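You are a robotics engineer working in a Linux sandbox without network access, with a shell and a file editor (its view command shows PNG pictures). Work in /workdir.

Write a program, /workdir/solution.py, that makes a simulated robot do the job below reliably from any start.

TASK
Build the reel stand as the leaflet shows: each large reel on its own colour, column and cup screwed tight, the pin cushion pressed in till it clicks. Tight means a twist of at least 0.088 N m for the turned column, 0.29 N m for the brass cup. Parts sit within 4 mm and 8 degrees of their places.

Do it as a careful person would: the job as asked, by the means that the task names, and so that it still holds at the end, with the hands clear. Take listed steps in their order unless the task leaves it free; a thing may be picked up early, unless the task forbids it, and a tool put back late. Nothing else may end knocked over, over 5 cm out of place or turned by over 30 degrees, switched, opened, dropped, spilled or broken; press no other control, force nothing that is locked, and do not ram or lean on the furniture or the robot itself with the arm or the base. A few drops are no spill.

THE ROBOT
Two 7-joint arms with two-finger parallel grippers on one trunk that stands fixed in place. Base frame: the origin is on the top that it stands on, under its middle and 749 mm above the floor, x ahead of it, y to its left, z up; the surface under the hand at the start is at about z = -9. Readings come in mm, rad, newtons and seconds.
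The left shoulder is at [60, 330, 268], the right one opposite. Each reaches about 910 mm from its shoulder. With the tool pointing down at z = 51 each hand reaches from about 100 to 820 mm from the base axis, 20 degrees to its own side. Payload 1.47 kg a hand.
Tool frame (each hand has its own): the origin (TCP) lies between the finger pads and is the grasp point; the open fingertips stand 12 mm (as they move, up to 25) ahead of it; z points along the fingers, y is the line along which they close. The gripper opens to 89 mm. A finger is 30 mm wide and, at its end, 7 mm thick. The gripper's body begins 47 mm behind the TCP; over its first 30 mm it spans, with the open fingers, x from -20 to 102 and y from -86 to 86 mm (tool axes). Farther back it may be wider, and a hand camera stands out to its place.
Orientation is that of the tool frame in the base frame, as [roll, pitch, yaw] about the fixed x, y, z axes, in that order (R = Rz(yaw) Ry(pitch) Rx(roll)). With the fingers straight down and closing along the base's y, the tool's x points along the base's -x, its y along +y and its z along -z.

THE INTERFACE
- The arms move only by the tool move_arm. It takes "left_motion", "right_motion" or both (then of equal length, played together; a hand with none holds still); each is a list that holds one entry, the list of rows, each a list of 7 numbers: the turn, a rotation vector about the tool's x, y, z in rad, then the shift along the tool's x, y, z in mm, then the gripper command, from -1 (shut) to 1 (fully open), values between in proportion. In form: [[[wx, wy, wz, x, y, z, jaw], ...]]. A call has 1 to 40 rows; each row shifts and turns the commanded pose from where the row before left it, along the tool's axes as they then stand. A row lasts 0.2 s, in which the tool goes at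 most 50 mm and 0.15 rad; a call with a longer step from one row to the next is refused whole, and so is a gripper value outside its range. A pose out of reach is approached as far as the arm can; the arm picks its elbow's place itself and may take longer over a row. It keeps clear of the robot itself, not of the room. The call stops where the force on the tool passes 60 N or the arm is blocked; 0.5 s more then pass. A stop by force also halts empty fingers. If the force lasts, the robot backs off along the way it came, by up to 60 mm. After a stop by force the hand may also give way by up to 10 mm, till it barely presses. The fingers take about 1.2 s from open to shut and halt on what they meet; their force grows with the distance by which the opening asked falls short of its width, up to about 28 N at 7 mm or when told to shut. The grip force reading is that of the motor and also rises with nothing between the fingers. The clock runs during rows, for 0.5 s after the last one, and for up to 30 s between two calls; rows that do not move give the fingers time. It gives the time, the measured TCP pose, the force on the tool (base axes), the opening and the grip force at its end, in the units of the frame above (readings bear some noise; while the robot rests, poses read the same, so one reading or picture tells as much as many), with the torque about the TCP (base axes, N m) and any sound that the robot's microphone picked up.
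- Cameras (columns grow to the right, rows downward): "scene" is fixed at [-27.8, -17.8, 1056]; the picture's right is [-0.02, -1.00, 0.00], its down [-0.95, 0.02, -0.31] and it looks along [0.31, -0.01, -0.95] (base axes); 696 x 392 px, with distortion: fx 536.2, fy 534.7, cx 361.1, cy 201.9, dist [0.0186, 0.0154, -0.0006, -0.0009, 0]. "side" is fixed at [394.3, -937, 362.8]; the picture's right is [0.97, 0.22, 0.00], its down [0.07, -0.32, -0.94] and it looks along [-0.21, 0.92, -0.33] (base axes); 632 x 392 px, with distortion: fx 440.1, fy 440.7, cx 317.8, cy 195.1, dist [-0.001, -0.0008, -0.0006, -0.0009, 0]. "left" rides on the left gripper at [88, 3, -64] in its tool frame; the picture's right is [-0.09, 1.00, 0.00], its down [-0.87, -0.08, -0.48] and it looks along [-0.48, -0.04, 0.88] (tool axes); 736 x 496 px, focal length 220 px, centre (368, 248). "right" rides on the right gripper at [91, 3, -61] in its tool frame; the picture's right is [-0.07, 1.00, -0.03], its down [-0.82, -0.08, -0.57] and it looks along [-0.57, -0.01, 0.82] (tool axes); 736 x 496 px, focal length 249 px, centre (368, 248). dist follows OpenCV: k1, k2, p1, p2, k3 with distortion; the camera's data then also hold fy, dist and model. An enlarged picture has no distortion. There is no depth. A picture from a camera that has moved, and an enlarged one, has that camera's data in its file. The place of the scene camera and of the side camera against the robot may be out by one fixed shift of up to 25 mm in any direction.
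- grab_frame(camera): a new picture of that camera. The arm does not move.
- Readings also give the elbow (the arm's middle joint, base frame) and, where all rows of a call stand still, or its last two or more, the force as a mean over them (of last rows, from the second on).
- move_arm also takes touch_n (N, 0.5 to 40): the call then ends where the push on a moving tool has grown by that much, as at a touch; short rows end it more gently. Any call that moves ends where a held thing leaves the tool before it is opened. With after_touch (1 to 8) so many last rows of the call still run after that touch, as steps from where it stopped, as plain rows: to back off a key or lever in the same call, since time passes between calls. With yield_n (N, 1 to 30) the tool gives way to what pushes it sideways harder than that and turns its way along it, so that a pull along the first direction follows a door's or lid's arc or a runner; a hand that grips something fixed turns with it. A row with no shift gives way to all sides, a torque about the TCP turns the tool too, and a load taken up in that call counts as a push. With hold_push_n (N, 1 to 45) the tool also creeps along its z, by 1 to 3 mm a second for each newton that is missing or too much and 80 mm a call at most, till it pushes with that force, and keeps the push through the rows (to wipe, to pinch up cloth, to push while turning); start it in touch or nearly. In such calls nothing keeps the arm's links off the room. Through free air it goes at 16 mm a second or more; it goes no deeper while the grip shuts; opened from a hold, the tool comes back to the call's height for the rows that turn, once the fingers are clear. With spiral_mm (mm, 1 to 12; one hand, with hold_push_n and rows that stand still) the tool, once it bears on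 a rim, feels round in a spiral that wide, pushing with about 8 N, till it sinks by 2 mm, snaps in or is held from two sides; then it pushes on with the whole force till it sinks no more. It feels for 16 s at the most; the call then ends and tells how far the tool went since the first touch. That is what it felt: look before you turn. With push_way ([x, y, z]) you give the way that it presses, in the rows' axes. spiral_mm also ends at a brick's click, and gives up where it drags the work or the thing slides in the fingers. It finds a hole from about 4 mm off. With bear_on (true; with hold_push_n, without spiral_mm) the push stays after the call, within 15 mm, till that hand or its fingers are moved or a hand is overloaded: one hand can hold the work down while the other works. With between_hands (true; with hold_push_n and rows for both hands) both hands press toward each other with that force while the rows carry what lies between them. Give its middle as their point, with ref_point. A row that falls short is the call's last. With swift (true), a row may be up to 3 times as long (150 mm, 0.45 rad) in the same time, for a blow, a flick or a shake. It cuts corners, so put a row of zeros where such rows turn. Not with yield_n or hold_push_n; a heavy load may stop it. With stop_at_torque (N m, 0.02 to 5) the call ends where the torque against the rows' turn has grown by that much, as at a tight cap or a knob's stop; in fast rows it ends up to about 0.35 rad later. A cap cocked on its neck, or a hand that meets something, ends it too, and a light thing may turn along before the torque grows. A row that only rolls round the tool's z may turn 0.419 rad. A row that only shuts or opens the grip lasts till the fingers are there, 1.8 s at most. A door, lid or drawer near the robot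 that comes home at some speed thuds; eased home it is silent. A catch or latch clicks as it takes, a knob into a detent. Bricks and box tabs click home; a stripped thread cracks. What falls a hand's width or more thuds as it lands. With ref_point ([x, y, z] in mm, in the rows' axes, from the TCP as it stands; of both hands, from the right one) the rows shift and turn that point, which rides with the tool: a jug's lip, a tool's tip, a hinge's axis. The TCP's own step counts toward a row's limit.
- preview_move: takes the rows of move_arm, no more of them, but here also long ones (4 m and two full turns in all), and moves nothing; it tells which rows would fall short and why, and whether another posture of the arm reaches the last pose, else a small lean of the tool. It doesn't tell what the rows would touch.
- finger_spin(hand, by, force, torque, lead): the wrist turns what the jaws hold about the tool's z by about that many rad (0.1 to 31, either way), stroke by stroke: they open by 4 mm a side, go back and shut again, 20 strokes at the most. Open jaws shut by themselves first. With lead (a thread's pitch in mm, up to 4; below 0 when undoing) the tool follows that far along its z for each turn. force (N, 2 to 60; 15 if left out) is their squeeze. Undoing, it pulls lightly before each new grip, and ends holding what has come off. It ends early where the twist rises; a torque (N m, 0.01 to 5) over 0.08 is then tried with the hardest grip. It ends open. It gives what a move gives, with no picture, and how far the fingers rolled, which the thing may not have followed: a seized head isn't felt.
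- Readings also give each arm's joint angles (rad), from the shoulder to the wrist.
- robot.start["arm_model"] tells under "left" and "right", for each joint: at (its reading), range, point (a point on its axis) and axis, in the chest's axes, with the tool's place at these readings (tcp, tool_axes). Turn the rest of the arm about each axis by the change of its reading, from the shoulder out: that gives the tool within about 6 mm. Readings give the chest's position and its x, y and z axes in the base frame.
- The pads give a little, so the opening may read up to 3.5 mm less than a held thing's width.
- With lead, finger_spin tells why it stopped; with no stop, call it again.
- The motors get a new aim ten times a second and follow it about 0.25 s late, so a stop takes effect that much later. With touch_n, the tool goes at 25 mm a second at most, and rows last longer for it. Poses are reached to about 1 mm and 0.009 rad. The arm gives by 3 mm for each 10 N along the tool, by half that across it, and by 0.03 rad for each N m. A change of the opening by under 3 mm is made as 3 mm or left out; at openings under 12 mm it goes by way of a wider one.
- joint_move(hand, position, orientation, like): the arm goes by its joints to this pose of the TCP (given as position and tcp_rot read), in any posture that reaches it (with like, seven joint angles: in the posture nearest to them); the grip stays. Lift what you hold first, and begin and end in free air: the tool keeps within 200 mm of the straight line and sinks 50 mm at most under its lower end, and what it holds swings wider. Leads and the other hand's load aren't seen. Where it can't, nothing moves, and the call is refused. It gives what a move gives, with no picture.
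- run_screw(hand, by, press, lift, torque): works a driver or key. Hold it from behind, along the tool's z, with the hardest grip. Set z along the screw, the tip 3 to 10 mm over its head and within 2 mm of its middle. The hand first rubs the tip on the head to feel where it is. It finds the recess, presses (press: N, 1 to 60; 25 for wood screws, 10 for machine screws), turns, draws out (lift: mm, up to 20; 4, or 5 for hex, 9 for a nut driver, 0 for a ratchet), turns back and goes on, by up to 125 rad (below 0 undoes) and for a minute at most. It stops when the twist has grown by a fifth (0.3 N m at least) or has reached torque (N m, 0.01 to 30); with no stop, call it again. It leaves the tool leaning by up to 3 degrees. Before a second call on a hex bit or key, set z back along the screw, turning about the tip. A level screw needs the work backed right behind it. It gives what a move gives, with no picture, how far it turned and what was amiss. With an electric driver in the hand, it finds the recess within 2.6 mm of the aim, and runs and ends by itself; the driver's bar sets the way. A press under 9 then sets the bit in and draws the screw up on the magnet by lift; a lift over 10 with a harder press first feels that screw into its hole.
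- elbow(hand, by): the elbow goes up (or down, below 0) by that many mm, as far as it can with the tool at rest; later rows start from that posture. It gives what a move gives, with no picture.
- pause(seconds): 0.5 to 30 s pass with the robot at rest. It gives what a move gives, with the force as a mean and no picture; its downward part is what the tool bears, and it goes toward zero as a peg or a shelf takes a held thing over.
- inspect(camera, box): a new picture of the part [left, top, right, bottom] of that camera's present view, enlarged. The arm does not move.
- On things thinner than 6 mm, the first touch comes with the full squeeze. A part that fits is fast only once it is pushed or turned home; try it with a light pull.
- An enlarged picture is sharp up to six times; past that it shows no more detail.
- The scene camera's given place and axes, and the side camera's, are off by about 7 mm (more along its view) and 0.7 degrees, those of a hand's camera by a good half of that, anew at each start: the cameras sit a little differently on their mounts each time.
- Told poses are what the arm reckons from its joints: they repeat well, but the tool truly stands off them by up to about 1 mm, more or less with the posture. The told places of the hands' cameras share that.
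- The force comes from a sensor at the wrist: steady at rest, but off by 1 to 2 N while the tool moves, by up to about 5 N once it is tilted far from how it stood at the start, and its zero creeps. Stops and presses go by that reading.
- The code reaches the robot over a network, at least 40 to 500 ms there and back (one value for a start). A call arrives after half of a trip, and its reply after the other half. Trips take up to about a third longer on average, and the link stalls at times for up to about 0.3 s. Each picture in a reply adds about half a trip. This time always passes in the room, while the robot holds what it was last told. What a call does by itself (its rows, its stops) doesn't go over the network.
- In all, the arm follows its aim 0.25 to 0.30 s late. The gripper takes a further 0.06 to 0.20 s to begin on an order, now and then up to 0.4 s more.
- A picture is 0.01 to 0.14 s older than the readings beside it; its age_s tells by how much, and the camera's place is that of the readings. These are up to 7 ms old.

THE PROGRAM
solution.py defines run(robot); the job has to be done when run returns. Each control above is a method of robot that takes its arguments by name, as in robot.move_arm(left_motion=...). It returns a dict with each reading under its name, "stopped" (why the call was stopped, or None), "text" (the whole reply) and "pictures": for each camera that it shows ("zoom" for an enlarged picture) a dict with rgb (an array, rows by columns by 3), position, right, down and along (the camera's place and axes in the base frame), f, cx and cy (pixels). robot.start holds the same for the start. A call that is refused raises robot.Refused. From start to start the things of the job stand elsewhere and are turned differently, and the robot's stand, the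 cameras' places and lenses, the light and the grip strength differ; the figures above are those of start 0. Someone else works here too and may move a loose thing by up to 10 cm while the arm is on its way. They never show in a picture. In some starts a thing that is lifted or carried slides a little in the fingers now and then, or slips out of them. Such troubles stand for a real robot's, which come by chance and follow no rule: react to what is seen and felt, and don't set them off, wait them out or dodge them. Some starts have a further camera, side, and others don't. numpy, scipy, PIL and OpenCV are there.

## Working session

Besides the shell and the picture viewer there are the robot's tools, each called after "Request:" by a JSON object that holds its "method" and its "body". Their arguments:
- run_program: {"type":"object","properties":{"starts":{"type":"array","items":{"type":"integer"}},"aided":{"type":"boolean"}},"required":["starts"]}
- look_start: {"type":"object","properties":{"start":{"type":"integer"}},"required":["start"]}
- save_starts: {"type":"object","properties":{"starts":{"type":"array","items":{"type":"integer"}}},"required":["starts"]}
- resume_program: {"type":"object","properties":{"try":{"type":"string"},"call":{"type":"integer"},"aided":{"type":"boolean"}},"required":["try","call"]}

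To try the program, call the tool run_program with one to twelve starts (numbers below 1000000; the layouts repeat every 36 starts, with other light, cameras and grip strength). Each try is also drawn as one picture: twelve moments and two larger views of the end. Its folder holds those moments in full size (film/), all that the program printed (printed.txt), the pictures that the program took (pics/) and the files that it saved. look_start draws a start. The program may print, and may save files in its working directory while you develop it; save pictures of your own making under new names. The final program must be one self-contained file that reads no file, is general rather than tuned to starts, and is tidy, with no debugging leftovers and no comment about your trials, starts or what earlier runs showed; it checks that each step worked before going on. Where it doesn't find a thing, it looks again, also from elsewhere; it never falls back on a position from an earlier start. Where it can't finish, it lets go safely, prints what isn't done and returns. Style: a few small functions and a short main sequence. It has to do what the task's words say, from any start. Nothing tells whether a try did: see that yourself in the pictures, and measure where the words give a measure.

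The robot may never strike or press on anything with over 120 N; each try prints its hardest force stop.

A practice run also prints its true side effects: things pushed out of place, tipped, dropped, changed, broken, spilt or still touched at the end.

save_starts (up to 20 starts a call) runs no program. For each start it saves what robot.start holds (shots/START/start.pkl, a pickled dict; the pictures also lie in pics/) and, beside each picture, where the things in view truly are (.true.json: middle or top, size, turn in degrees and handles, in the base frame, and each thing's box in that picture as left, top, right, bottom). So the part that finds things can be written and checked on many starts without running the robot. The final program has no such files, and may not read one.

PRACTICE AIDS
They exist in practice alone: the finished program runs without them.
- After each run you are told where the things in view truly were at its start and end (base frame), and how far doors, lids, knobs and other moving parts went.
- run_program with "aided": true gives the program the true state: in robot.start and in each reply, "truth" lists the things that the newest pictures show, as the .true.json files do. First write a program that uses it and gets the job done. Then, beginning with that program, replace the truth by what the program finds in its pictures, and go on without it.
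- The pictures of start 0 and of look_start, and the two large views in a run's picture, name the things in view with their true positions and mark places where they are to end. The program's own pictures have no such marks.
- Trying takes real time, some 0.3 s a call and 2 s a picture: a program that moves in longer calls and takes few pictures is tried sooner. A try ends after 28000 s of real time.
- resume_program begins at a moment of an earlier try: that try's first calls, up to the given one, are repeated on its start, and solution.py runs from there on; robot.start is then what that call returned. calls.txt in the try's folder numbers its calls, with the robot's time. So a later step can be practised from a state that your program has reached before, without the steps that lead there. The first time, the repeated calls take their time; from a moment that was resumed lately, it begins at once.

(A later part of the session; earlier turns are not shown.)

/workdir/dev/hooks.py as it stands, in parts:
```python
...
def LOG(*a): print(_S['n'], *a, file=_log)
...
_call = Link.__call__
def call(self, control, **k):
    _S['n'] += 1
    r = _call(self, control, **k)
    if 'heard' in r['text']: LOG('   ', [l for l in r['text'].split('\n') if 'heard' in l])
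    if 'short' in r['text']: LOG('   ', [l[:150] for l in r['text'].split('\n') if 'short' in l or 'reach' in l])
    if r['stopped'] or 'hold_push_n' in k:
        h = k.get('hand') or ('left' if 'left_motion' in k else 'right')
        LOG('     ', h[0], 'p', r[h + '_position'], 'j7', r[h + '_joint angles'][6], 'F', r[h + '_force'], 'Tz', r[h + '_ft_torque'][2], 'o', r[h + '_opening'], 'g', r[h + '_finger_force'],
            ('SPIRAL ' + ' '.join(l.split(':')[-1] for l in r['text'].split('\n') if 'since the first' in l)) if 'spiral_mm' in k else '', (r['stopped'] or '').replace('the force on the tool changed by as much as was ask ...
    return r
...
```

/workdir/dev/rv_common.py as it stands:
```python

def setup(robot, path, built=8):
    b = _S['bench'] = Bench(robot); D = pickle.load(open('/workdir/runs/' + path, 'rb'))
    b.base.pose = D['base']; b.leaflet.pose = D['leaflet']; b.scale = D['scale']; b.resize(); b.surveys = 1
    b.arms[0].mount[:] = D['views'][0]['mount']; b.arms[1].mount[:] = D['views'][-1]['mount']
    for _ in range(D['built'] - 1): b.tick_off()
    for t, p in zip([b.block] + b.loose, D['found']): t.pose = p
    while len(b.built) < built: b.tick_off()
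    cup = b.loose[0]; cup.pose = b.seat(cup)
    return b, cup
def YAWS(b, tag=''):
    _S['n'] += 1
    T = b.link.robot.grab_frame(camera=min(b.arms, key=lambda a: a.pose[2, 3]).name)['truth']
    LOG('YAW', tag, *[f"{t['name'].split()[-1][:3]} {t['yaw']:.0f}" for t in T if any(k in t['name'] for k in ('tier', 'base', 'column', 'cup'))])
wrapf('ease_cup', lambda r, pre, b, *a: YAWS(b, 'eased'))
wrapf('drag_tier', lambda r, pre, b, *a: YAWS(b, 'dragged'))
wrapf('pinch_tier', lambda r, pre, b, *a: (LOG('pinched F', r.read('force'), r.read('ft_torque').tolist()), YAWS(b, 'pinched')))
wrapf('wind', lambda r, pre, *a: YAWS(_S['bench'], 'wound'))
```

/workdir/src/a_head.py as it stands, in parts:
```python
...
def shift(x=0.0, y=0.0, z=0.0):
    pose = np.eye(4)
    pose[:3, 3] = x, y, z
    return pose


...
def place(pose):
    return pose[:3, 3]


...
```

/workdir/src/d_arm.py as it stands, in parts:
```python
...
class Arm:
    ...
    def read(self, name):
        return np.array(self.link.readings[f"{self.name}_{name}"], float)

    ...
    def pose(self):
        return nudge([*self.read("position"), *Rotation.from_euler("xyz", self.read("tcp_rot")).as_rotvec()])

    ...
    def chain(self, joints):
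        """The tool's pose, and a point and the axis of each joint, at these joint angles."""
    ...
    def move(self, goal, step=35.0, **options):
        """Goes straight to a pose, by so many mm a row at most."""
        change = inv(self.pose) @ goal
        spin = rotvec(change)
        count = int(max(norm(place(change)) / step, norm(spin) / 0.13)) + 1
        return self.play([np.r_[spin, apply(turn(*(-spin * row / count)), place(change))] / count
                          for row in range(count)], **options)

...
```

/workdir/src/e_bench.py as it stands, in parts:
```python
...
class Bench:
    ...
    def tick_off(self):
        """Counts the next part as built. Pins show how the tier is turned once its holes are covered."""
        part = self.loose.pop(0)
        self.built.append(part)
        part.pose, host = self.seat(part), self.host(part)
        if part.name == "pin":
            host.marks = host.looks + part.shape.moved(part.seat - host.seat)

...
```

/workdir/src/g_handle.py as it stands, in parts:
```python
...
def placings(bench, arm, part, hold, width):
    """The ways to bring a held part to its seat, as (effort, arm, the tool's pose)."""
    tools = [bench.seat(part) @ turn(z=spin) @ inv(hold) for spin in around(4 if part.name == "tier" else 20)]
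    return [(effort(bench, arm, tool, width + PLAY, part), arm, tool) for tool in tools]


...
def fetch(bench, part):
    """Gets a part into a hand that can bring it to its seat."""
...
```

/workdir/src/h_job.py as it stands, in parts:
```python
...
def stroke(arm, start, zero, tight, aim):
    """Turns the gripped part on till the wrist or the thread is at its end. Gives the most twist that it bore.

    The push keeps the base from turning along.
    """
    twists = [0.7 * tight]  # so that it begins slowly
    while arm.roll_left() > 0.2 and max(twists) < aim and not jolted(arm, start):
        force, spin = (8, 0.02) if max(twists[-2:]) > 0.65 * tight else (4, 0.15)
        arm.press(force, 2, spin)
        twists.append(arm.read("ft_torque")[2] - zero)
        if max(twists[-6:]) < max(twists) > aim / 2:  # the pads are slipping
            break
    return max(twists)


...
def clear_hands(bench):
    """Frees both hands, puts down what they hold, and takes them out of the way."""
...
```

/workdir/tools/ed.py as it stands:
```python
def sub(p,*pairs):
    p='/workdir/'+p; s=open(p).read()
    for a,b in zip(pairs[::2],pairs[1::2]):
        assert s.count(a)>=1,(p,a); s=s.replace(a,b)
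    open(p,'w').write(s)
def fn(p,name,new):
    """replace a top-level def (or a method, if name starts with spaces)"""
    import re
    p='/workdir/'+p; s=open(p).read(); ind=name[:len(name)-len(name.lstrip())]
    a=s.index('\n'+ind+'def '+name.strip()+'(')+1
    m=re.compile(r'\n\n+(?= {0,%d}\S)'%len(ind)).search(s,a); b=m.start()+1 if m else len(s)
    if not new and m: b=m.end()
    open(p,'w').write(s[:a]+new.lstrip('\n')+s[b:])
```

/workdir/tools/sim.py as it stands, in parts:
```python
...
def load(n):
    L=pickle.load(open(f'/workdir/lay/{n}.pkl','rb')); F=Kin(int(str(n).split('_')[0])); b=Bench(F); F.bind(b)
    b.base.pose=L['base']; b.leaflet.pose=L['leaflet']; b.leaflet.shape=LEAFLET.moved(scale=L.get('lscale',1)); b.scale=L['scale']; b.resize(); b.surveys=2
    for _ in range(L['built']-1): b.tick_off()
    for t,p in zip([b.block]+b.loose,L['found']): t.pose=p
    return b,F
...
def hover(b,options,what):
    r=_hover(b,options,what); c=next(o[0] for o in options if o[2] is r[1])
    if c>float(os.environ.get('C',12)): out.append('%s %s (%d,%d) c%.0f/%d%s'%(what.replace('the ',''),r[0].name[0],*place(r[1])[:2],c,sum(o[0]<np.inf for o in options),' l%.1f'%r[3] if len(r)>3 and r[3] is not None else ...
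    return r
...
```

Request:
{"method": "run_program", "body": {"starts": [351,4,19,20,2,34], "aided": true}}

```text
start 351: the program ran to its end; ended at 1176 s after 719 calls; force stops 0; side effects: none; picture: runs/065_start351/film.png
truly, at the start (base frame, mm): reel stand base middle [255.0, 122.0, 26.0], turned 77.0 degrees; large red reel middle [528.0, -127.0, 21.0], turned -91.0 degrees; large yellow reel middle [476.0, -67.0, 21.0], turned -132.0 degrees; large green reel middle [544.0, -243.0, 21.0], turned 175.0 degrees; large blue reel middle [333.0, 267.0, 21.0], turned 136.0 degrees; large pink reel middle [268.0, 376.0, 21.0], turned -87.0 degrees; upper tier middle [144.0, -170.0, 13.0], turned -101.0 degrees; brass pin middle [382.0, -75.0, 26.0], turned -35.0 degrees; small white reel middle [419.0, 212.0, 14.0], turned 0.0 degrees; brass pin middle [397.0, -109.0, 26.0], turned -49.0 degrees; small white reel middle [192.0, 339.0, 14.0], turned 88.0 degrees; brass pin middle [412.0, -144.0, 26.0], turned -87.0 degrees; small white reel middle [416.0, 399.0, 14.0], turned -63.0 degrees; brass pin middle [427.0, -178.0, 26.0], turned -127.0 degrees; small white reel middle [461.0, -284.0, 14.0], turned 126.0 degrees; turned column middle [429.0, 311.0, 14.0], turned -122.0 degrees
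truly, at the end (base frame, mm): reel stand base middle [257.0, 121.0, 26.0], turned 77.0 degrees; large red reel middle [318.0, 108.0, 40.0], turned -156.0 degrees; large yellow reel middle [290.0, 175.0, 40.0], turned -124.0 degrees; large green reel middle [216.0, 168.0, 40.0], turned -108.0 degrees; large blue reel middle [198.0, 96.0, 40.0], turned 106.0 degrees; large pink reel middle [262.0, 59.0, 40.0], turned -113.0 degrees; upper tier middle [257.0, 121.0, 107.0], turned -13.0 degrees; brass pin middle [382.0, -75.0, 26.0], turned -35.0 degrees; small white reel middle [419.0, 212.0, 14.0], turned 0.0 degrees; brass pin middle [397.0, -109.0, 26.0], turned -49.0 degrees; small white reel middle [192.0, 339.0, 14.0], turned 88.0 degrees; brass pin middle [412.0, -144.0, 26.0], turned -87.0 degrees; small white reel middle [416.0, 399.0, 14.0], turned -63.0 degrees; brass pin middle [427.0, -178.0, 26.0], turned -127.0 degrees; small white reel middle [461.0, -284.0, 14.0], turned 126.0 degrees; turned column middle [257.0, 121.0, 74.0], turned 160.0 degrees
Stopped, as enough. Not done: pin, pin, pin, pin, small reel, small reel, small reel, small reel, cushion.

start 4: the program ran to its end; ended at 1235 s after 731 calls; force stops 0; side effects: none; picture: runs/065_start4/film.png
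truly, at the start (base frame, mm): reel stand base middle [182.0, 133.0, 23.0], turned 154.0 degrees; large red reel middle [72.0, -71.0, 18.0], turned 32.0 degrees; large yellow reel middle [151.0, 518.0, 18.0], turned 35.0 degrees; large green reel middle [386.0, -205.0, 18.0], turned 32.0 degrees; large blue reel middle [121.0, -123.0, 18.0], turned 95.0 degrees; large pink reel middle [446.0, 376.0, 18.0], turned 145.0 degrees; upper tier middle [308.0, -117.0, 9.0], turned -82.0 degrees; brass pin middle [241.0, 451.0, 23.0], turned 50.0 degrees; small white reel middle [345.0, 190.0, 10.0], turned -152.0 degrees; brass pin middle [235.0, 415.0, 23.0], turned 82.0 degrees; small white reel middle [92.0, 251.0, 10.0], turned -77.0 degrees; brass pin middle [228.0, 379.0, 23.0], turned -73.0 degrees; small white reel middle [360.0, 61.0, 10.0], turned 10.0 degrees; brass pin middle [222.0, 343.0, 23.0], turned -156.0 degrees; small white reel middle [258.0, -209.0, 10.0], turned -100.0 degrees; turned column middle [417.0, -96.0, 10.0], turned -87.0 degrees
truly, at the end (base frame, mm): reel stand base middle [181.0, 133.0, 23.0], turned 154.0 degrees; large red reel middle [208.0, 187.0, 36.0], turned 151.0 degrees; large yellow reel middle [137.0, 175.0, 36.0], turned 5.0 degrees; large green reel middle [126.0, 104.0, 36.0], turned 124.0 degrees; large blue reel middle [192.0, 72.0, 36.0], turned 116.0 degrees; large pink reel middle [242.0, 123.0, 36.0], turned 131.0 degrees; upper tier middle [180.0, 133.0, 101.0], turned -26.0 degrees; brass pin middle [241.0, 451.0, 23.0], turned 50.0 degrees; small white reel middle [345.0, 190.0, 10.0], turned -152.0 degrees; brass pin middle [235.0, 415.0, 23.0], turned 82.0 degrees; small white reel middle [183.0,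 -17.0, 10.0], turned 13.0 degrees; brass pin middle [228.0, 379.0, 23.0], turned -73.0 degrees; small white reel middle [360.0, 61.0, 10.0], turned 10.0 degrees; brass pin middle [222.0, 343.0, 23.0], turned -156.0 degrees; small white reel middle [258.0, -209.0, 10.0], turned -100.0 degrees; turned column middle [181.0, 133.0, 70.0], turned -137.0 degrees
Stopped, as enough. Not done: pin, pin, pin, pin, small reel, small reel, small reel, small reel, cushion.

start 19: the program ran to its end; ended at 1215 s after 838 calls; force stops 0; side effects: none; picture: runs/065_start19/film.png
truly, at the start (base frame, mm): reel stand base middle [214.0, 42.0, 27.0], turned 107.0 degrees; large red reel middle [368.0, -260.0, 22.0], turned -54.0 degrees; large yellow reel middle [106.0, 230.0, 22.0], turned 59.0 degrees; large green reel middle [441.0, 126.0, 22.0], turned -160.0 degrees; large blue reel middle [489.0, 272.0, 22.0], turned -93.0 degrees; large pink reel middle [437.0, 376.0, 22.0], turned 24.0 degrees; upper tier middle [258.0, -153.0, 14.0], turned 145.0 degrees; brass pin middle [249.0, 394.0, 27.0], turned 166.0 degrees; small white reel middle [215.0, 256.0, 15.0], turned 135.0 degrees; brass pin middle [211.0, 394.0, 27.0], turned 71.0 degrees; small white reel middle [475.0, -237.0, 15.0], turned 83.0 degrees; brass pin middle [173.0, 394.0, 27.0], turned 49.0 degrees; small white reel middle [476.0, -10.0, 15.0], turned -101.0 degrees; brass pin middle [135.0, 394.0, 27.0], turned 115.0 degrees; small white reel middle [326.0, 377.0, 15.0], turned 57.0 degrees; turned column middle [400.0, -124.0, 15.0], turned 99.0 degrees
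truly, at the end (base frame, mm): reel stand base middle [215.0, 41.0, 27.0], turned 107.0 degrees; large red reel middle [277.0, 59.0, 41.0], turned 33.0 degrees; large yellow reel middle [217.0, 106.0, 41.0], turned -179.0 degrees; large green reel middle [156.0, 62.0, 41.0], turned -154.0 degrees; large blue reel middle [177.0, -10.0, 41.0], turned -113.0 degrees; large pink reel middle [251.0, -11.0, 41.0], turned -89.0 degrees; upper tier middle [215.0, 42.0, 108.0], turned -164.0 degrees; brass pin middle [249.0, 394.0, 27.0], turned 166.0 degrees; small white reel middle [215.0, 256.0, 15.0], turned 135.0 degrees; brass pin middle [211.0, 394.0, 27.0], turned 71.0 degrees; small white reel middle [475.0, -237.0, 15.0], turned 83.0 degrees; brass pin middle [173.0, 394.0, 27.0], turned 49.0 degrees; small white reel middle [476.0, -10.0, 15.0], turned -101.0 degrees; brass pin middle [135.0, 394.0, 27.0], turned 115.0 degrees; small white reel middle [326.0, 377.0, 15.0], turned 57.0 degrees; turned column middle [215.0, 41.0, 76.0], turned 158.0 degrees
column: stopped (right hand): the held thing left the tool; the commanded pose is now the measured one
tier: stopped in row 6 (left hand): the held thing left the tool; the commanded pose is now the measured one
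Stopped, as enough. Not done: pin, pin, pin, pin, small reel, small reel, small reel, small reel, cushion.

start 20: the program ran to its end; ended at 1472 s after 780 calls; force stops 0; side effects: none; picture: runs/065_start20/film.png
truly, at the start (base frame, mm): reel stand base middle [193.0, 145.0, 21.0], turned -166.0 degrees; large red reel middle [42.0, 231.0, 16.0], turned 137.0 degrees; large yellow reel middle [16.0, 79.0, 16.0], turned 127.0 degrees; large green reel middle [326.0, 40.0, 16.0], turned 148.0 degrees; large blue reel middle [346.0, 206.0, 16.0], turned 175.0 degrees; large pink reel middle [359.0, 432.0, 16.0], turned -146.0 degrees; upper tier middle [125.0, -99.0, 9.0], turned 75.0 degrees; brass pin middle [301.0, -34.0, 21.0], turned -53.0 degrees; small white reel middle [328.0, 157.0, 10.0], turned -159.0 degrees; brass pin middle [299.0, -67.0, 21.0], turned -74.0 degrees; small white reel middle [152.0, -318.0, 10.0], turned 117.0 degrees; brass pin middle [297.0, -101.0, 21.0], turned -22.0 degrees; small white reel middle [226.0, -19.0, 10.0], turned -128.0 degrees; brass pin middle [295.0, -134.0, 21.0], turned -136.0 degrees; small white reel middle [442.0, 327.0, 10.0], turned -123.0 degrees; turned column middle [348.0, 308.0, 10.0], turned -68.0 degrees
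truly, at the end (base frame, mm): reel stand base middle [194.0, 144.0, 21.0], turned -166.0 degrees; large red reel middle [180.0, 198.0, 33.0], turned -105.0 degrees; large yellow reel middle [139.0, 148.0, 33.0], turned -142.0 degrees; large green reel middle [173.0, 93.0, 33.0], turned 150.0 degrees; large blue reel middle [237.0, 108.0, 33.0], turned 100.0 degrees; large pink reel middle [241.0, 174.0, 33.0], turned -16.0 degrees; upper tier middle [194.0, 145.0, 92.0], turned 101.0 degrees; brass pin middle [301.0, -34.0, 21.0], turned -53.0 degrees; small white reel middle [328.0, 157.0, 10.0], turned -159.0 degrees; brass pin middle [299.0, -67.0, 21.0], turned -74.0 degrees; small white reel middle [152.0, -318.0, 10.0], turned 117.0 degrees; brass pin middle [297.0, -101.0, 21.0], turned -22.0 degrees; small white reel middle [226.0, -19.0, 10.0], turned -128.0 degrees; brass pin middle [295.0, -134.0, 21.0], turned -136.0 degrees; small white reel middle [442.0, 327.0, 10.0], turned -123.0 degrees; turned column middle [194.0, 144.0, 63.0], turned -93.0 degrees
large reel: the large reel is not where it was seen
Stopped, as enough. Not done: pin, pin, pin, pin, small reel, small reel, small reel, small reel, cushion.

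start 2: the program ran to its end; ended at 1003 s after 696 calls; force stops 0; side effects: none; picture: runs/065_start2/film.png
truly, at the start (base frame, mm): reel stand base middle [377.0, 119.0, 24.0], turned -167.0 degrees; large red reel middle [232.0, -325.0, 19.0], turned -26.0 degrees; large yellow reel middle [253.0, 253.0, 19.0], turned 17.0 degrees; large green reel middle [215.0, 575.0, 19.0], turned 105.0 degrees; large blue reel middle [382.0, -208.0, 19.0], turned 113.0 degrees; large pink reel middle [199.0, 42.0, 19.0], turned -16.0 degrees; upper tier middle [231.0, -99.0, 12.0], turned -127.0 degrees; brass pin middle [393.0, -22.0, 24.0], turned -32.0 degrees; small white reel middle [335.0, -23.0, 13.0], turned 134.0 degrees; brass pin middle [395.0, -57.0, 24.0], turned -139.0 degrees; small white reel middle [194.0, 160.0, 13.0], turned 140.0 degrees; brass pin middle [397.0, -91.0, 24.0], turned 10.0 degrees; small white reel middle [342.0, -178.0, 13.0], turned -15.0 degrees; brass pin middle [398.0, -126.0, 24.0], turned -36.0 degrees; small white reel middle [230.0, 427.0, 13.0], turned 141.0 degrees; turned column middle [360.0, 306.0, 13.0], turned -143.0 degrees
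truly, at the end (base frame, mm): reel stand base middle [378.0, 119.0, 24.0], turned -167.0 degrees; large red reel middle [364.0, 175.0, 37.0], turned 84.0 degrees; large yellow reel middle [321.0, 123.0, 37.0], turned -102.0 degrees; large green reel middle [356.0, 65.0, 37.0], turned 92.0 degrees; large blue reel middle [423.0, 80.0, 37.0], turned -112.0 degrees; large pink reel middle [428.0, 147.0, 37.0], turned 50.0 degrees; upper tier middle [378.0, 118.0, 99.0], turned -79.0 degrees; brass pin middle [393.0, -22.0, 24.0], turned -32.0 degrees; small white reel middle [335.0, -23.0, 13.0], turned 134.0 degrees; brass pin middle [395.0, -57.0, 24.0], turned -139.0 degrees; small white reel middle [194.0, 160.0, 13.0], turned 140.0 degrees; brass pin middle [397.0, -91.0, 24.0], turned 10.0 degrees; small white reel middle [342.0, -178.0, 13.0], turned -15.0 degrees; brass pin middle [398.0, -126.0, 24.0], turned -36.0 degrees; small white reel middle [230.0, 427.0, 13.0], turned 141.0 degrees; turned column middle [378.0, 119.0, 69.0], turned 0.0 degrees
Stopped, as enough. Not done: pin, pin, pin, pin, small reel, small reel, small reel, small reel, cushion.

start 34: the program ran to its end; ended at 1338 s after 794 calls; force stops 1, the hardest at 71 N; side effects: none; picture: runs/065_start34/film.png
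truly, at the start (base frame, mm): reel stand base middle [320.0, 165.0, 28.0], turned -92.0 degrees; large red reel middle [153.0, 96.0, 23.0], turned -139.0 degrees; large yellow reel middle [475.0, 102.0, 23.0], turned 155.0 degrees; large green reel middle [344.0, 414.0, 23.0], turned 134.0 degrees; large blue reel middle [524.0, -229.0, 23.0], turned -135.0 degrees; large pink reel middle [257.0, 421.0, 23.0], turned -31.0 degrees; upper tier middle [168.0, -27.0, 14.0], turned -35.0 degrees; brass pin middle [386.0, -15.0, 28.0], turned -143.0 degrees; small white reel middle [328.0, -208.0, 15.0], turned 101.0 degrees; brass pin middle [381.0, -52.0, 28.0], turned -121.0 degrees; small white reel middle [366.0, 325.0, 15.0], turned 104.0 degrees; brass pin middle [376.0, -90.0, 28.0], turned 27.0 degrees; small white reel middle [164.0, -218.0, 15.0], turned 39.0 degrees; brass pin middle [371.0, -127.0, 28.0], turned 46.0 degrees; small white reel middle [518.0, 394.0, 15.0], turned -168.0 degrees; turned column middle [470.0, 198.0, 15.0], turned -30.0 degrees
truly, at the end (base frame, mm): reel stand base middle [320.0, 165.0, 28.0], turned -92.0 degrees; large red reel middle [256.0, 167.0, 42.0], turned -84.0 degrees; large yellow reel middle [299.0, 107.0, 42.0], turned -111.0 degrees; large green reel middle [369.0, 126.0, 42.0], turned 144.0 degrees; large blue reel middle [372.0, 201.0, 42.0], turned -121.0 degrees; large pink reel middle [302.0, 225.0, 42.0], turned 93.0 degrees; upper tier middle [320.0, 164.0, 109.0], turned -2.0 degrees; brass pin middle [386.0, -15.0, 28.0], turned -143.0 degrees; small white reel middle [328.0, -208.0, 15.0], turned 101.0 degrees; brass pin middle [381.0, -52.0, 28.0], turned -121.0 degrees; small white reel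 middle [366.0, 325.0, 15.0], turned 104.0 degrees; brass pin middle [376.0, -90.0, 28.0], turned 27.0 degrees; small white reel middle [164.0, -218.0, 15.0], turned 39.0 degrees; brass pin middle [371.0, -127.0, 28.0], turned 46.0 degrees; small white reel middle [518.0, 394.0, 15.0], turned -168.0 degrees; turned column middle [320.0, 165.0, 77.0], turned -25.0 degrees
tier: stopped in row 2 (left hand): the force on the tool passed its limit at 71 N (the readings are from after the stop); the commanded pose is now the measured one
Stopped, as enough. Not done: pin, pin, pin, pin, small reel, small reel, small reel, small reel, cushion.
```

```bash
cd /workdir; for r in runs/065_*; do echo == $r; sed -n '/PART cup/,$p' $r/log.txt | tools/short | grep -E "YAW |FAILED|pinched F|Tz.* [3-9][0-9]$|short" | sed -E 's/^   Tz.*(( -?[0-9]+){12})$/Tz\1/; s/^[0-9]+ YAW//' | tr '\n' ';'; echo; sed -n '/PART cup/,$p' $r/log.txt | grep "locate base" | awk '{printf "%s%s ", $4,$6}'; echo; done
```

```text
== runs/065_start19
 dragged bas 106 tie -176 col 157;   Tz 4 2 3 4 4 3 4 17 65; wound bas 106 tie -176 col 157;712 pinched F [-0.6 -1.4 0. ] [-0.04, -0.11, -0.05]; pinched bas 106 tie -176 col 157; eased bas 107 tie -177 col 158;740 ["right hand out of reach, approached as far as the arm can: row 1 (row 1: the arm would meet the robot's body; short by ; dragged bas 107 tie -164 col 158;   Tz 6 6 5 4 4 6 6 5 13 48; wound bas 107 tie -164 col 158; end bas 107 tie -164 col 158;
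l0.76 l0.77 r0.69 l0.78 r0.71 r0.66 
== runs/065_start2
 dragged bas -167 tie -88 col 0;   Tz 3 4 5 30 33 41 46; wound bas -167 tie -89 col 0;570 pinched F [0.3 0.6 2. ] [-0.04, 0.1, -0.01]; pinched bas -167 tie -89 col 0; eased bas -167 tie -88 col 0; dragged bas -167 tie -79 col 0;Tz 2 2 3 3 3 2 3 3 4 34 40 45; wound bas -167 tie -79 col 0; end bas -167 tie -79 col 0;
l0.75 r0.71 r0.68 l0.78 l0.78 r0.70 
== runs/065_start20
 dragged bas -166 tie 94 col -93;Tz 3 4 3 3 4 3 3 6 33 35 42 46; wound bas -166 tie 94 col -93;655 pinched F [0.1 0.4 2.7] [-0.12, 0.07, 0.09]; pinched bas -166 tie 94 col -93; eased bas -166 tie 94 col -93; dragged bas -166 tie 102 col -93;   Tz 2 2 2 3 3 8 33 41 44; wound bas -166 tie 101 col -94; end bas -166 tie 101 col -93;
r0.82 l0.79 r0.83 l0.80 l0.80 l0.79 
== runs/065_start34
 dragged bas -92 tie -12 col -25;   Tz 3 4 4 12 10 84; wound bas -92 tie -17 col -25;662 pinched F [-0.1 1.9 0.4] [-0.06, -0.08, 0.14]; pinched bas -92 tie -17 col -25; eased bas -92 tie -17 col -24; dragged bas -92 tie -2 col -24;Tz 1 1 0 1 1 1 1 20 29 33 40 47; wound bas -92 tie -2 col -25; end bas -92 tie -2 col -25;
l0.69 l0.72 r0.73 l0.72 r0.74 r0.72 
== runs/065_start351
 dragged bas 77 tie -23 col 161;Tz 3 4 3 3 2 3 3 3 24 33 38 45; wound bas 77 tie -22 col 160;589 pinched F [-0.3 1.2 0. ] [0.02, -0.01, 0.12]; pinched bas 77 tie -22 col 160; eased bas 77 tie -22 col 160; dragged bas 77 tie -12 col 160;   Tz 4 3 -3 2 3 3 3 4 38 43 50; wound bas 77 tie -13 col 160; end bas 77 tie -13 col 160;
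r0.76 l0.69 r0.76 l0.78 l0.59 r0.75 
== runs/065_start4
 dragged bas 154 tie -37 col -137;   Tz 4 4 4 7 44 46; wound bas 154 tie -37 col -137;590 pinched F [-5. 1.2 0.2] [0.07, -0.02, -0.75]; pinched bas 154 tie -37 col -137; eased bas 154 tie -37 col -137; dragged bas 154 tie -26 col -137;Tz 3 4 3 4 4 3 22 15 17 38 43 50; wound bas 154 tie -26 col -137; end bas 154 tie -26 col -137;
l0.60 l0.80 r0.77 l0.78 r0.79 r0.83 
```

```bash
cd /workdir; grep -h heard runs/065_*/log.txt | sed 's/^[0-9]* *//' | cut -c1-100 | sort | uniq -c; sed -n '/PART tier/,/survey/p' runs/065_start34/log.txt | sed 's/   */ /g' | cut -c1-190; echo; grep -B7 -A3 "meet the robot's body" runs/065_start19/log.txt | sed 's/   */ /g' | cut -c1-200 | tail -14
```

```text
380 PART tier t 662.5 cpu 91
384 hover the tier left [166.5 -27.5 42.7] tilt 0.00 rank 0 cost 1.5 of 569 (0,)
385 locate tier l q 0.96 at [166.5 -27.1 -0.3] moved [-0. 0.4] -0.1
389 took 29.1 of 29.6 off [ 0.2 0.6 -0.2]
399 l p [246.5, 100.2, 102.2] j7 0.852 F [-1.7, -0.5, 3.0] Tz 0.08 o 29.1 g 28.2 the force on the tool passed its limit 
399 FAILED in glide stopped in row 2 (left hand): the force on the tool passed its limit at 71 N (the readings are from after the stop); the commanded pose is now the measured one left [319.
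399 FAILED in hover stopped in row 2 (left hand): the force on the tool passed its limit at 71 N (the readings are from after the stop); the commanded pose is now the measured one q 0.96
399 FAILED in insert stopped in row 2 (left hand): the force on the tool passed its limit at 71 N (the readings are from after the stop); the commanded pose is now the measured one q 0.96
436 hover a free spot left [192. 41. 42.9] tilt 0.01 rank 0 cost -71.2 of 76 ()
437 l p [192.7, 41.0, 48.7] j7 0.808 F [-0.1, -0.5, -2.4] Tz 0.02 o 29.1 g 28.5 touch
439 done set_down
443 done clear_hands
473 survey base [318.7 165.2 178.2] block [378 -72 10]; tier [191 41 14]; cup [461 -63 16]; pin [384 -16 28]; pin [379 -53 28]; pin [375 -90 28]; pin [ 370 -128 28]; small [365 324 16]; smal

712 pinched F [-0.6 -1.4 0. ] [-0.04, -0.11, -0.05]
713 YAW pinched bas 106 tie -176 col 157
722 took 45.1 of 46.5 off [-0. -0.4 0.2]
723 l p [213.2, 41.6, 165.3] j7 1.677 F [-1.7, -5.7, 1.7] Tz -0.03 o 45.1 g 28.1 
729 took 45.1 of 46.5 off [-0.6 -0.3 -0.1]
730 l p [214.4, 40.7, 165.2] j7 1.923 F [-0.5, -6.1, 2.0] Tz -0.05 o 45.1 g 27.4 
739 YAW eased bas 107 tie -177 col 158
740 ["right hand out of reach, approached as far as the arm can: row 1 (row 1: the arm would meet the robot's body; short by 29.0 mm and 0.0 rad)"]
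743 hover the tier right [214.4 43.5 194.8] tilt 0.00 rank 0 cost 4.8 of 2 ()
744 locate base r q 0.69 at [216.9 41.3 -0.8] moved [ 2.5 -2.2] 2.7
745 locate tier r q 0.92 at [214.2 41.7 94.3] moved [-2.7 0.3] -15.1
```

```bash
cd /workdir; sed -n 386,401p runs/065_start34/calls.txt | tr '\n' ';'; echo; grep "399 FAILED in glide" runs/065_start34/log.txt | cut -c170-; sed -n '/^399 FAILED in insert/,/^436/p' runs/065_start34/log.txt | wc -l; sed -n 400,437p runs/065_start34/calls.txt | awk '{printf "%s ", substr($4,1,1)}'; cat > /tmp/t34.py <<'EOF'
import sys; sys.argv=['x']
exec(open('/workdir/tools/sim.py').read())
import shutil; shutil.copy('/workdir/runs/065_start34/sv1.pkl','/workdir/lay/34_x.pkl')
b,F=load('34_x'); out=[]
for arm in b.arms: arm.move(shift(min(0,420-arm.pose[0,3]),0,max(0,410-arm.pose[2,3]))@arm.pose)
clear_hands(b)
while b.loose[0].name!='tier': b.tick_off()
p=b.loose[0]; arm=fetch(b,p); np.set_printoptions(precision=2,suppress=True)
print('\n',place(arm.pose),arm.read('joint angles'))
_s=Arm.swing
def swing(a,j): print('swing',a.name,j,place(a.chain(j)[0])); _s(a,j)
Arm.swing=swing
hover(b,placings(b,arm,p,arm.hold,29),'x')
EOF
python3 /tmp/t34.py
```

```text
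386 676.5 s move_arm;387 680.4 s move_arm;388 681.5 s move_arm;389 682.9 s move_arm;390 685.0 s move_arm;391 686.6 s move_arm;392 688.0 s joint_move;393 688.6 s preview_move;394 690.1 s move_arm;395 690.4 s preview_move;396 691.8 s move_arm;397 692.1 s preview_move;398 693.5 s move_arm;399 694.8 s move_arm;400 696.8 s move_arm;401 698.5 s move_arm;
asured one left [319.4 164.7 207.9] [ 0.  0. -1.]
2
m m p m p m p m p m p m p m p m p m p m p m p m p m p m p m p m m p m m m j 
 [166.57 -27.37 112.75] [ 0.25 -0.26  1.04  2.55  0.33  0.76  0.42]
swing left [-0.25 -0.74  0.71  2.58  0.48  1.21  0.1 ] [318.86 165.24 207.79]
```

```bash
cd /workdir; rm lay/34_x.pkl; python3 - <<'EOF'
exec(open('/workdir/tools/ed.py').read())
sub('src/h_job.py','''    twists = [0.7 * tight]  # so that it begins slowly
''','''    wary = 0.04 + tight / 6  # at first, and for a while after this much twist, it goes slowly
    twists = [wary] + [0] * 6
''','if max(twists[-2:]) > 0.65 * tight else','if max(twists[-8:]) >= wary else')
sub('dev/hooks.py','''    r = _call(self, control, **k)
''','''    try: r = _call(self, control, **k)
    except OutOfReach as e: LOG('    REFUSED', str(e)[:200], self.readings[k.get('hand', 'left') + '_joint angles'], np.round(k.get('like', 0), 2).tolist()); _S['n'] -= 1; raise
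    if _S.get('all'): h = k.get('hand') or ('left' if 'left_motion' in k else 'right'); LOG(control, r.get(h + '_position'), r.get(h + '_joint angles'))
''')
EOF
cat > dev/rv.py <<'EOF'

def run(robot):
    b, tier = setup(robot, '065_start34/sv1.pkl', 7); arm = b.arms[0]; _S['all'] = 1
    D = pickle.load(open('/workdir/runs/065_start34/sv1.pkl', 'rb')); tier.lay = D['found'][7]
    arm.gap, arm.load, arm.hold, tier.pose = 0, tier, inv(shift(z=-70) @ arm.pose) @ tier.lay, None
    LOG(arm.read('joint angles').tolist(), b.arms[1].read('joint angles').tolist())
    hover(b, placings(b, arm, tier, arm.hold, 29), 'x')
EOF
tools/mk dev/hooks.py dev/rv_common.py dev/rv.py
```

```text
1646 /workdir/solution.py
```

Request:
{"method": "resume_program", "body": {"try": "065_start34", "call": 390, "aided": true}}

```text
start 34: the program crashed; ended at 694 s after 11 calls; force stops 1, the hardest at 79 N; side effects: rs tier is still touched; picture: runs/066_start34/film.png
truly, at the start (base frame, mm): reel stand base middle [320.0, 165.0, 28.0], turned -92.0 degrees; large red reel middle [153.0, 96.0, 23.0], turned -139.0 degrees; large yellow reel middle [475.0, 102.0, 23.0], turned 155.0 degrees; large green reel middle [344.0, 414.0, 23.0], turned 134.0 degrees; large blue reel middle [524.0, -229.0, 23.0], turned -135.0 degrees; large pink reel middle [257.0, 421.0, 23.0], turned -31.0 degrees; upper tier middle [168.0, -27.0, 14.0], turned -35.0 degrees; brass pin middle [386.0, -15.0, 28.0], turned -143.0 degrees; small white reel middle [328.0, -208.0, 15.0], turned 101.0 degrees; brass pin middle [381.0, -52.0, 28.0], turned -121.0 degrees; small white reel middle [366.0, 325.0, 15.0], turned 104.0 degrees; brass pin middle [376.0, -90.0, 28.0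], turned 27.0 degrees; small white reel middle [164.0, -218.0, 15.0], turned 39.0 degrees; brass pin middle [371.0, -127.0, 28.0], turned 46.0 degrees; small white reel middle [518.0, 394.0, 15.0], turned -168.0 degrees; turned column middle [470.0, 198.0, 15.0], turned -30.0 degrees
truly, at the end (base frame, mm): reel stand base middle [319.0, 165.0, 28.0], turned -92.0 degrees; large red reel middle [257.0, 168.0, 42.0], turned -89.0 degrees; large yellow reel middle [299.0, 107.0, 42.0], turned -111.0 degrees; large green reel middle [369.0, 126.0, 42.0], turned 144.0 degrees; large blue reel middle [372.0, 201.0, 42.0], turned -121.0 degrees; large pink reel middle [301.0, 225.0, 42.0], turned 93.0 degrees; upper tier middle [245.0, 111.0, 71.0], turned -23.0 degrees; brass pin middle [386.0, -15.0, 28.0], turned -143.0 degrees; small white reel middle [328.0, -208.0, 15.0], turned 101.0 degrees; brass pin middle [381.0, -52.0, 28.0], turned -121.0 degrees; small white reel middle [366.0, 325.0, 15.0], turned 104.0 degrees; brass pin middle [376.0, -90.0, 28.0], turned 27.0 degrees; small white reel middle [164.0, -218.0, 15.0], turned 39.0 degrees; brass pin middle [371.0, -127.0, 28.0], turned 46.0 degrees; small white reel middle [518.0, 394.0, 15.0], turned -168.0 degrees; turned column middle [319.0, 165.0, 77.0], turned -25.0 degrees
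Traceback (most recent call last):
  File "solution.py", line 555, in swing
    stop = self.link("joint_move", hand=self.name, position=place(goal).tolist(),
           ~~~~~~~~~^^^^^^^^^^^^^^^^^^^^^^^^^^^^^^^^^^^^^^^^^^^^^^^^^^^^^^^^^^^^^
  File "solution.py", line 1542, in call
    try: r = _call(self, control, **k)
             ~~~~~^^^^^^^^^^^^^^^^^^^^
  File "solution.py", line 435, in __call__
    raise OutOfReach(f"{control} was refused: {refusal}") from None
<run_path>.OutOfReach: joint_move was refused: it found no way there; nothing moved

During handling of the above exception, another exception occurred:

Traceback (most recent call last):
  File "solution.py", line 1646, in run
    hover(b, placings(b, arm, tier, arm.hold, 29), 'x')
    ~~~~~^^^^^^^^^^^^^^^^^^^^^^^^^^^^^^^^^^^^^^^^^^^^^^
  File "solution.py", line 1566, in g
    try: r = f(*a, **k)
             ~^^^^^^^^^
  File "solution.py", line 800, in hover
    travel(bench, arm, HOVER @ tool)
    ~~~~~~^^^^^^^^^^^^^^^^^^^^^^^^^^
  File "solution.py", line 792, in travel
    glide(bench, arm, goal)
    ~~~~~^^^^^^^^^^^^^^^^^^
  File "solution.py", line 1566, in g
    try: r = f(*a, **k)
             ~^^^^^^^^^
  File "solution.py", line 779, in glide
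    arm.swing(joints)
    ~~~~~~~~~^^^^^^^^
  File "solution.py", line 562, in swing
    self.move(self.chain(step)[0])
    ~~~~~~~~~^^^^^^^^^^^^^^^^^^^^^
  File "solution.py", line 541, in move
    return self.play([np.r_[spin, apply(turn(*(-spin * row / count)), place(change))] / count
           ~~~~~~~~~^^^^^^^^^^^^^^^^^^^^^^^^^^^^^^^^^^^^^^^^^^^^^^^^^^^^^^^^^^^^^^^^^^^^^^^^^
  File "solution.py", line 531, in play
    raise Failed(stop)
<run_path>.Failed: stopped in row 2 (left hand): the force on the tool passed its limit at 79 N (the readings are from after the stop); the commanded pose is now the measured one
```

```bash
cd /workdir; cut -c1-330 runs/066_start34/log.txt
```

```text
2 [-0.714, 0.328, 1.99, 2.541, -0.438, 0.784, 1.005] [-0.124, 0.0, 0.12, 1.1, 0.002, 2.351, -0.003]
3 move_arm [166.3, -26.7, 199.0] [-0.819, 0.525, 2.199, 2.41, -0.475, 1.107, 1.068]
4 joint_move [245.0, 8.0, 199.4] [-1.023, 0.543, 2.18, 2.407, -0.499, 1.121, 1.087]
5     REFUSED joint_move was refused: it found no way there; nothing moved [-1.023, 0.543, 2.18, 2.407, -0.499, 1.121, 1.087] [-0.25, -0.74, 0.71, 2.58, 0.49, 1.21, 0.09]
5 preview_move None None
6 move_arm [237.3, 48.4, 134.7] [-0.881, 0.389, 1.944, 2.431, -0.382, 1.143, 0.967]
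7 preview_move None None
8 move_arm [241.5, 88.9, 101.3] [-0.759, 0.23, 1.733, 2.445, -0.276, 1.159, 0.86]
9 preview_move None None
10 move_arm [246.4, 100.4, 101.8] [-0.771, 0.22, 1.719, 2.442, -0.272, 1.187, 0.864]
10       l p [246.4, 100.4, 101.8] j7 0.864 F [-1.7, 0.0, 1.4] Tz 0.03 o 29.1 g 27.7   the force on the tool passed its limit 
10 FAILED in glide stopped in row 2 (left hand): the force on the tool passed its limit at 79 N (the readings are from after the stop); the commanded pose is now the measured one left [318.4 165.3 208.5] [ 0.  0. -1.]
10 FAILED in hover stopped in row 2 (left hand): the force on the tool passed its limit at 79 N (the readings are from after the stop); the commanded pose is now the measured one q 0.00
```

```bash
cd /workdir; cat src/d_arm.py
```

```text
# ---------------------------------------------------------------- arms

TIP = 24.5  # how far the fingertips stand ahead of the tool point
PLAY = 10  # by how much open fingers are wider than what they take
HOVER = shift(z=70)


class Link:
    """Passes calls on to the robot, and keeps its newest readings and all that it has told."""

    def __init__(self, robot):
        self.robot, self.readings, self.told = robot, dict(robot.start), []

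    def __call__(self, control, **arguments):
        try:
            reply = getattr(self.robot, control)(**arguments)
        except self.robot.Refused as refusal:
            raise OutOfReach(f"{control} was refused: {refusal}") from None
        self.readings.update(reply)
        self.told.append(reply["text"])
        return reply


class Arm:
    def __init__(self, link, name):
        self.link, self.name, self.side = link, name, 1 if name == "left" else -1
        self.model = {key: np.array(value, float) for key, value in link.readings["arm_model"][name].items()}
        self.chest = np.array(link.readings["chest position"])
        self.gap, self.mount = self.read("opening"), np.eye(4)
        self.camera = View(link("grab_frame", camera=name)["pictures"][name], self.mount)
        self.lens = inv(self.pose) @ self.camera.told
        shoulder = (1.8, 0.1, -1.7) if name == "left" else (0, 0, 0)  # with its housing away from the other arm
        self.rest = np.array([*shoulder, 1.1, 0, 2.35, 0])
        self.load = self.hold = None  # the part in the fingers, and its pose in the tool frame

    def read(self, name):
        return np.array(self.link.readings[f"{self.name}_{name}"], float)

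    @property
    def pose(self):
        return nudge([*self.read("position"), *Rotation.from_euler("xyz", self.read("tcp_rot")).as_rotvec()])

    def outward(self, point):
        return bearing(point[:2] - self.model["point"][0, :2])

    def distance(self, points):
        return norm(points[..., :2] - self.model["point"][0, :2], axis=-1)

    def roll_left(self):
        """How far the wrist can still roll on about the tool's z."""
        return 2.8 - self.read("joint angles")[6] * self.model["axis"][6] @ self.model["tool_axes"][2]

    def chain(self, joints):
        """The tool's pose, and a point and the axis of each joint, at these joint angles."""
        model, pose, points, axes = self.model, shift(*self.chest), [], []
        turns = Rotation.from_rotvec(model["axis"] * (joints - model["at"])[:, None]).as_matrix()
        for point, axis, rotation in zip(model["point"], model["axis"], turns):
            points.append(apply(pose, point))
            axes.append(pose[:3, :3] @ axis)
            pose[:3, :3] = pose[:3, :3] @ rotation
            pose[:3, 3] = points[-1] - pose[:3, :3] @ point
        pose[:3] = np.c_[pose[:3, :3] @ model["tool_axes"].T, apply(pose, model["tcp"])]
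        return pose, np.array(points), np.array(axes)

    def converge(self, joints, goal, still):
        """Moves the joint angles, all but one, till the tool is at the goal. Tells whether it got there."""
        for _ in range(25):
            pose, points, axes = self.chain(joints)
            error = np.r_[place(goal) - place(pose), 300 * rotvec(goal @ inv(pose))]
            if norm(error) < 0.3:
                return True
            rates = np.c_[np.cross(axes, place(pose) - points), 300 * axes].T * (np.arange(7) != still)
            step = rates.T @ np.linalg.solve(rates @ rates.T + 25 * np.eye(6), error)
            joints += step / max(1, 2 * abs(step).max())
        return False

    def solve(self, goal):
        """Joint angles for a pose, with the elbow up and every joint off its limits; else None."""
        sense, outward = self.model["axis"][0, 2], self.outward(apply(goal, [0, 0, -200]))
        joints = np.array([sense * outward, 0, 0, 2.2, 0, 0.8, -sense * wrap(bearing(goal[:, 0]) - outward)])
        if not self.converge(joints, goal, 2):
            return None
        swivel = np.clip(joints[0] + 0.25, 0, 1) * np.clip(max(1 - 4 * joints[1], 3 * joints[0] - 3.5), 0, 1)
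        joints[[0, 2]] += -swivel, swivel  # keeps the elbow off a wall at the side, and off the camera's mast
        reached, (low, high) = self.converge(joints, goal, 0), self.model["range"].T
        joints[6] = wrap(joints[6])
        return joints if reached and min(*(joints - low), *(high - joints)) > 0.08 else None

    def limbs(self, joints):
        """Centres of balls, of some 55 mm radius, along the arm from the shoulder to the gripper."""
        pose, points, axes = self.chain(joints)
        housings = [points[joint] + aside * axes[joint] + share * (points[joint + 1] - points[joint])
                    for joint, aside in ((1, -65), (1, 15), (3, -25), (3, 70)) for share in (0, 0.45)]
        return np.vstack([housings, subdivide([*points, apply(pose, [0, 0, -60])], 60)])

    def hull(self, gap):
        """Points on the hand, in the tool frame."""
        half = gap / 2
        finger = np.vstack([box((-15, 15), (half, half + 7), (11, TIP), 7),
                            box((-15, 15), (half, half + 13), (-20, 11), 9),
                            box((-17, 17), (half, half + 20), (-32, -20), 12),
                            box((-17, 17), (0, half + 35), (-47, -32), 16),
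                            box((-25, 25), (0, half + 46), (-130, -47), 18)])
        camera = apply(self.lens, box((-16, 16), (-16, 16), (-32, 2), 12))
        return np.vstack([finger, finger * [1, -1, 1], camera, box((-56, -30), (-17, 17), (-125, -85), 18)])

    def play(self, rows, **options):
        """Runs rows of (turn, shift). Tells whether a touch or twist that was asked for ended them."""
        rows = [[*map(float, row), float(np.clip(self.gap / 44.5 - 1, -1, 1))] for row in rows]
        for first in range(0, len(rows), 40):
            reply = self.link("move_arm", **{f"{self.name}_motion": [rows[first:first + 40]]}, **options)
            stop = reply["stopped"]
            if stop and (not options or "left the tool" in stop or "robot's body" in stop):
                raise Failed(stop)
            if stop:
                return True
        return False

    def move(self, goal, step=35.0, **options):
        """Goes straight to a pose, by so many mm a row at most."""
        change = inv(self.pose) @ goal
        spin = rotvec(change)
        count = int(max(norm(place(change)) / step, norm(spin) / 0.13)) + 1
        return self.play([np.r_[spin, apply(turn(*(-spin * row / count)), place(change))] / count
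                          for row in range(count)], **options)

    def preview(self, goal):
        change = inv(self.pose) @ goal
        row = np.r_[rotvec(change), place(change), 0].tolist()
        if "fall short" in self.link("preview_move", **{f"{self.name}_motion": [[row]]})["text"]:
            raise OutOfReach("the arm would fall short")

    def swing(self, joints):
        """Goes to a posture by the joints; close to the other arm, where that is refused, by rows."""
        goal = self.chain(joints)[0]
        angles = Rotation.from_matrix(goal[:3, :3]).as_euler("xyz")
        try:
            stop = self.link("joint_move", hand=self.name, position=place(goal).tolist(),
                             orientation=angles.tolist(), like=joints.tolist())["stopped"]
            if stop:
                raise Failed(stop)
        except OutOfReach:
            for step in subdivide([self.read("joint angles"), joints], 0.4)[1:]:
                self.preview(self.chain(step)[0])
                self.move(self.chain(step)[0])

    def grip(self, gap):
        self.gap = gap
        self.play(np.zeros((1, 6)))

    def press(self, force, rows=6, spin=0.0, **options):
        """Pushes straight down, rolling by `spin` in each row."""
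        return self.play([[0, 0, spin, 0, 0, 0]] * rows, hold_push_n=force,
                         push_way=(-self.pose[2, :3]).tolist(), **options)

    def look(self, shape, pose, margin, past_load=True):
        """An enlarged view of where a shape is expected."""
        self.camera.told = self.pose @ self.lens
        pixels, size = self.camera.project(apply(pose, shape.rims(margin))), self.camera.size
        across, down = np.clip(pixels.real, 0, size.real), np.clip(pixels.imag, 0, size.imag)
        corners = [int(edge) for edge in (across.min(), down.min(), across.max(), down.max())]
        view = View(self.link("inspect", camera=self.name, box=corners)["pictures"]["zoom"], self.mount)
        pads = [(x, side * (self.read("opening") / 2 + 6), 0) for x in (-10, -3, 3, 10) for side in (-1, 1)]
        view.hand.append((copies(turned((6.5, -45), (6.5, TIP)), pads), self.pose))
        if self.load and past_load:
            view.hand.append((self.load.shape, self.pose @ self.hold))
        return view
```

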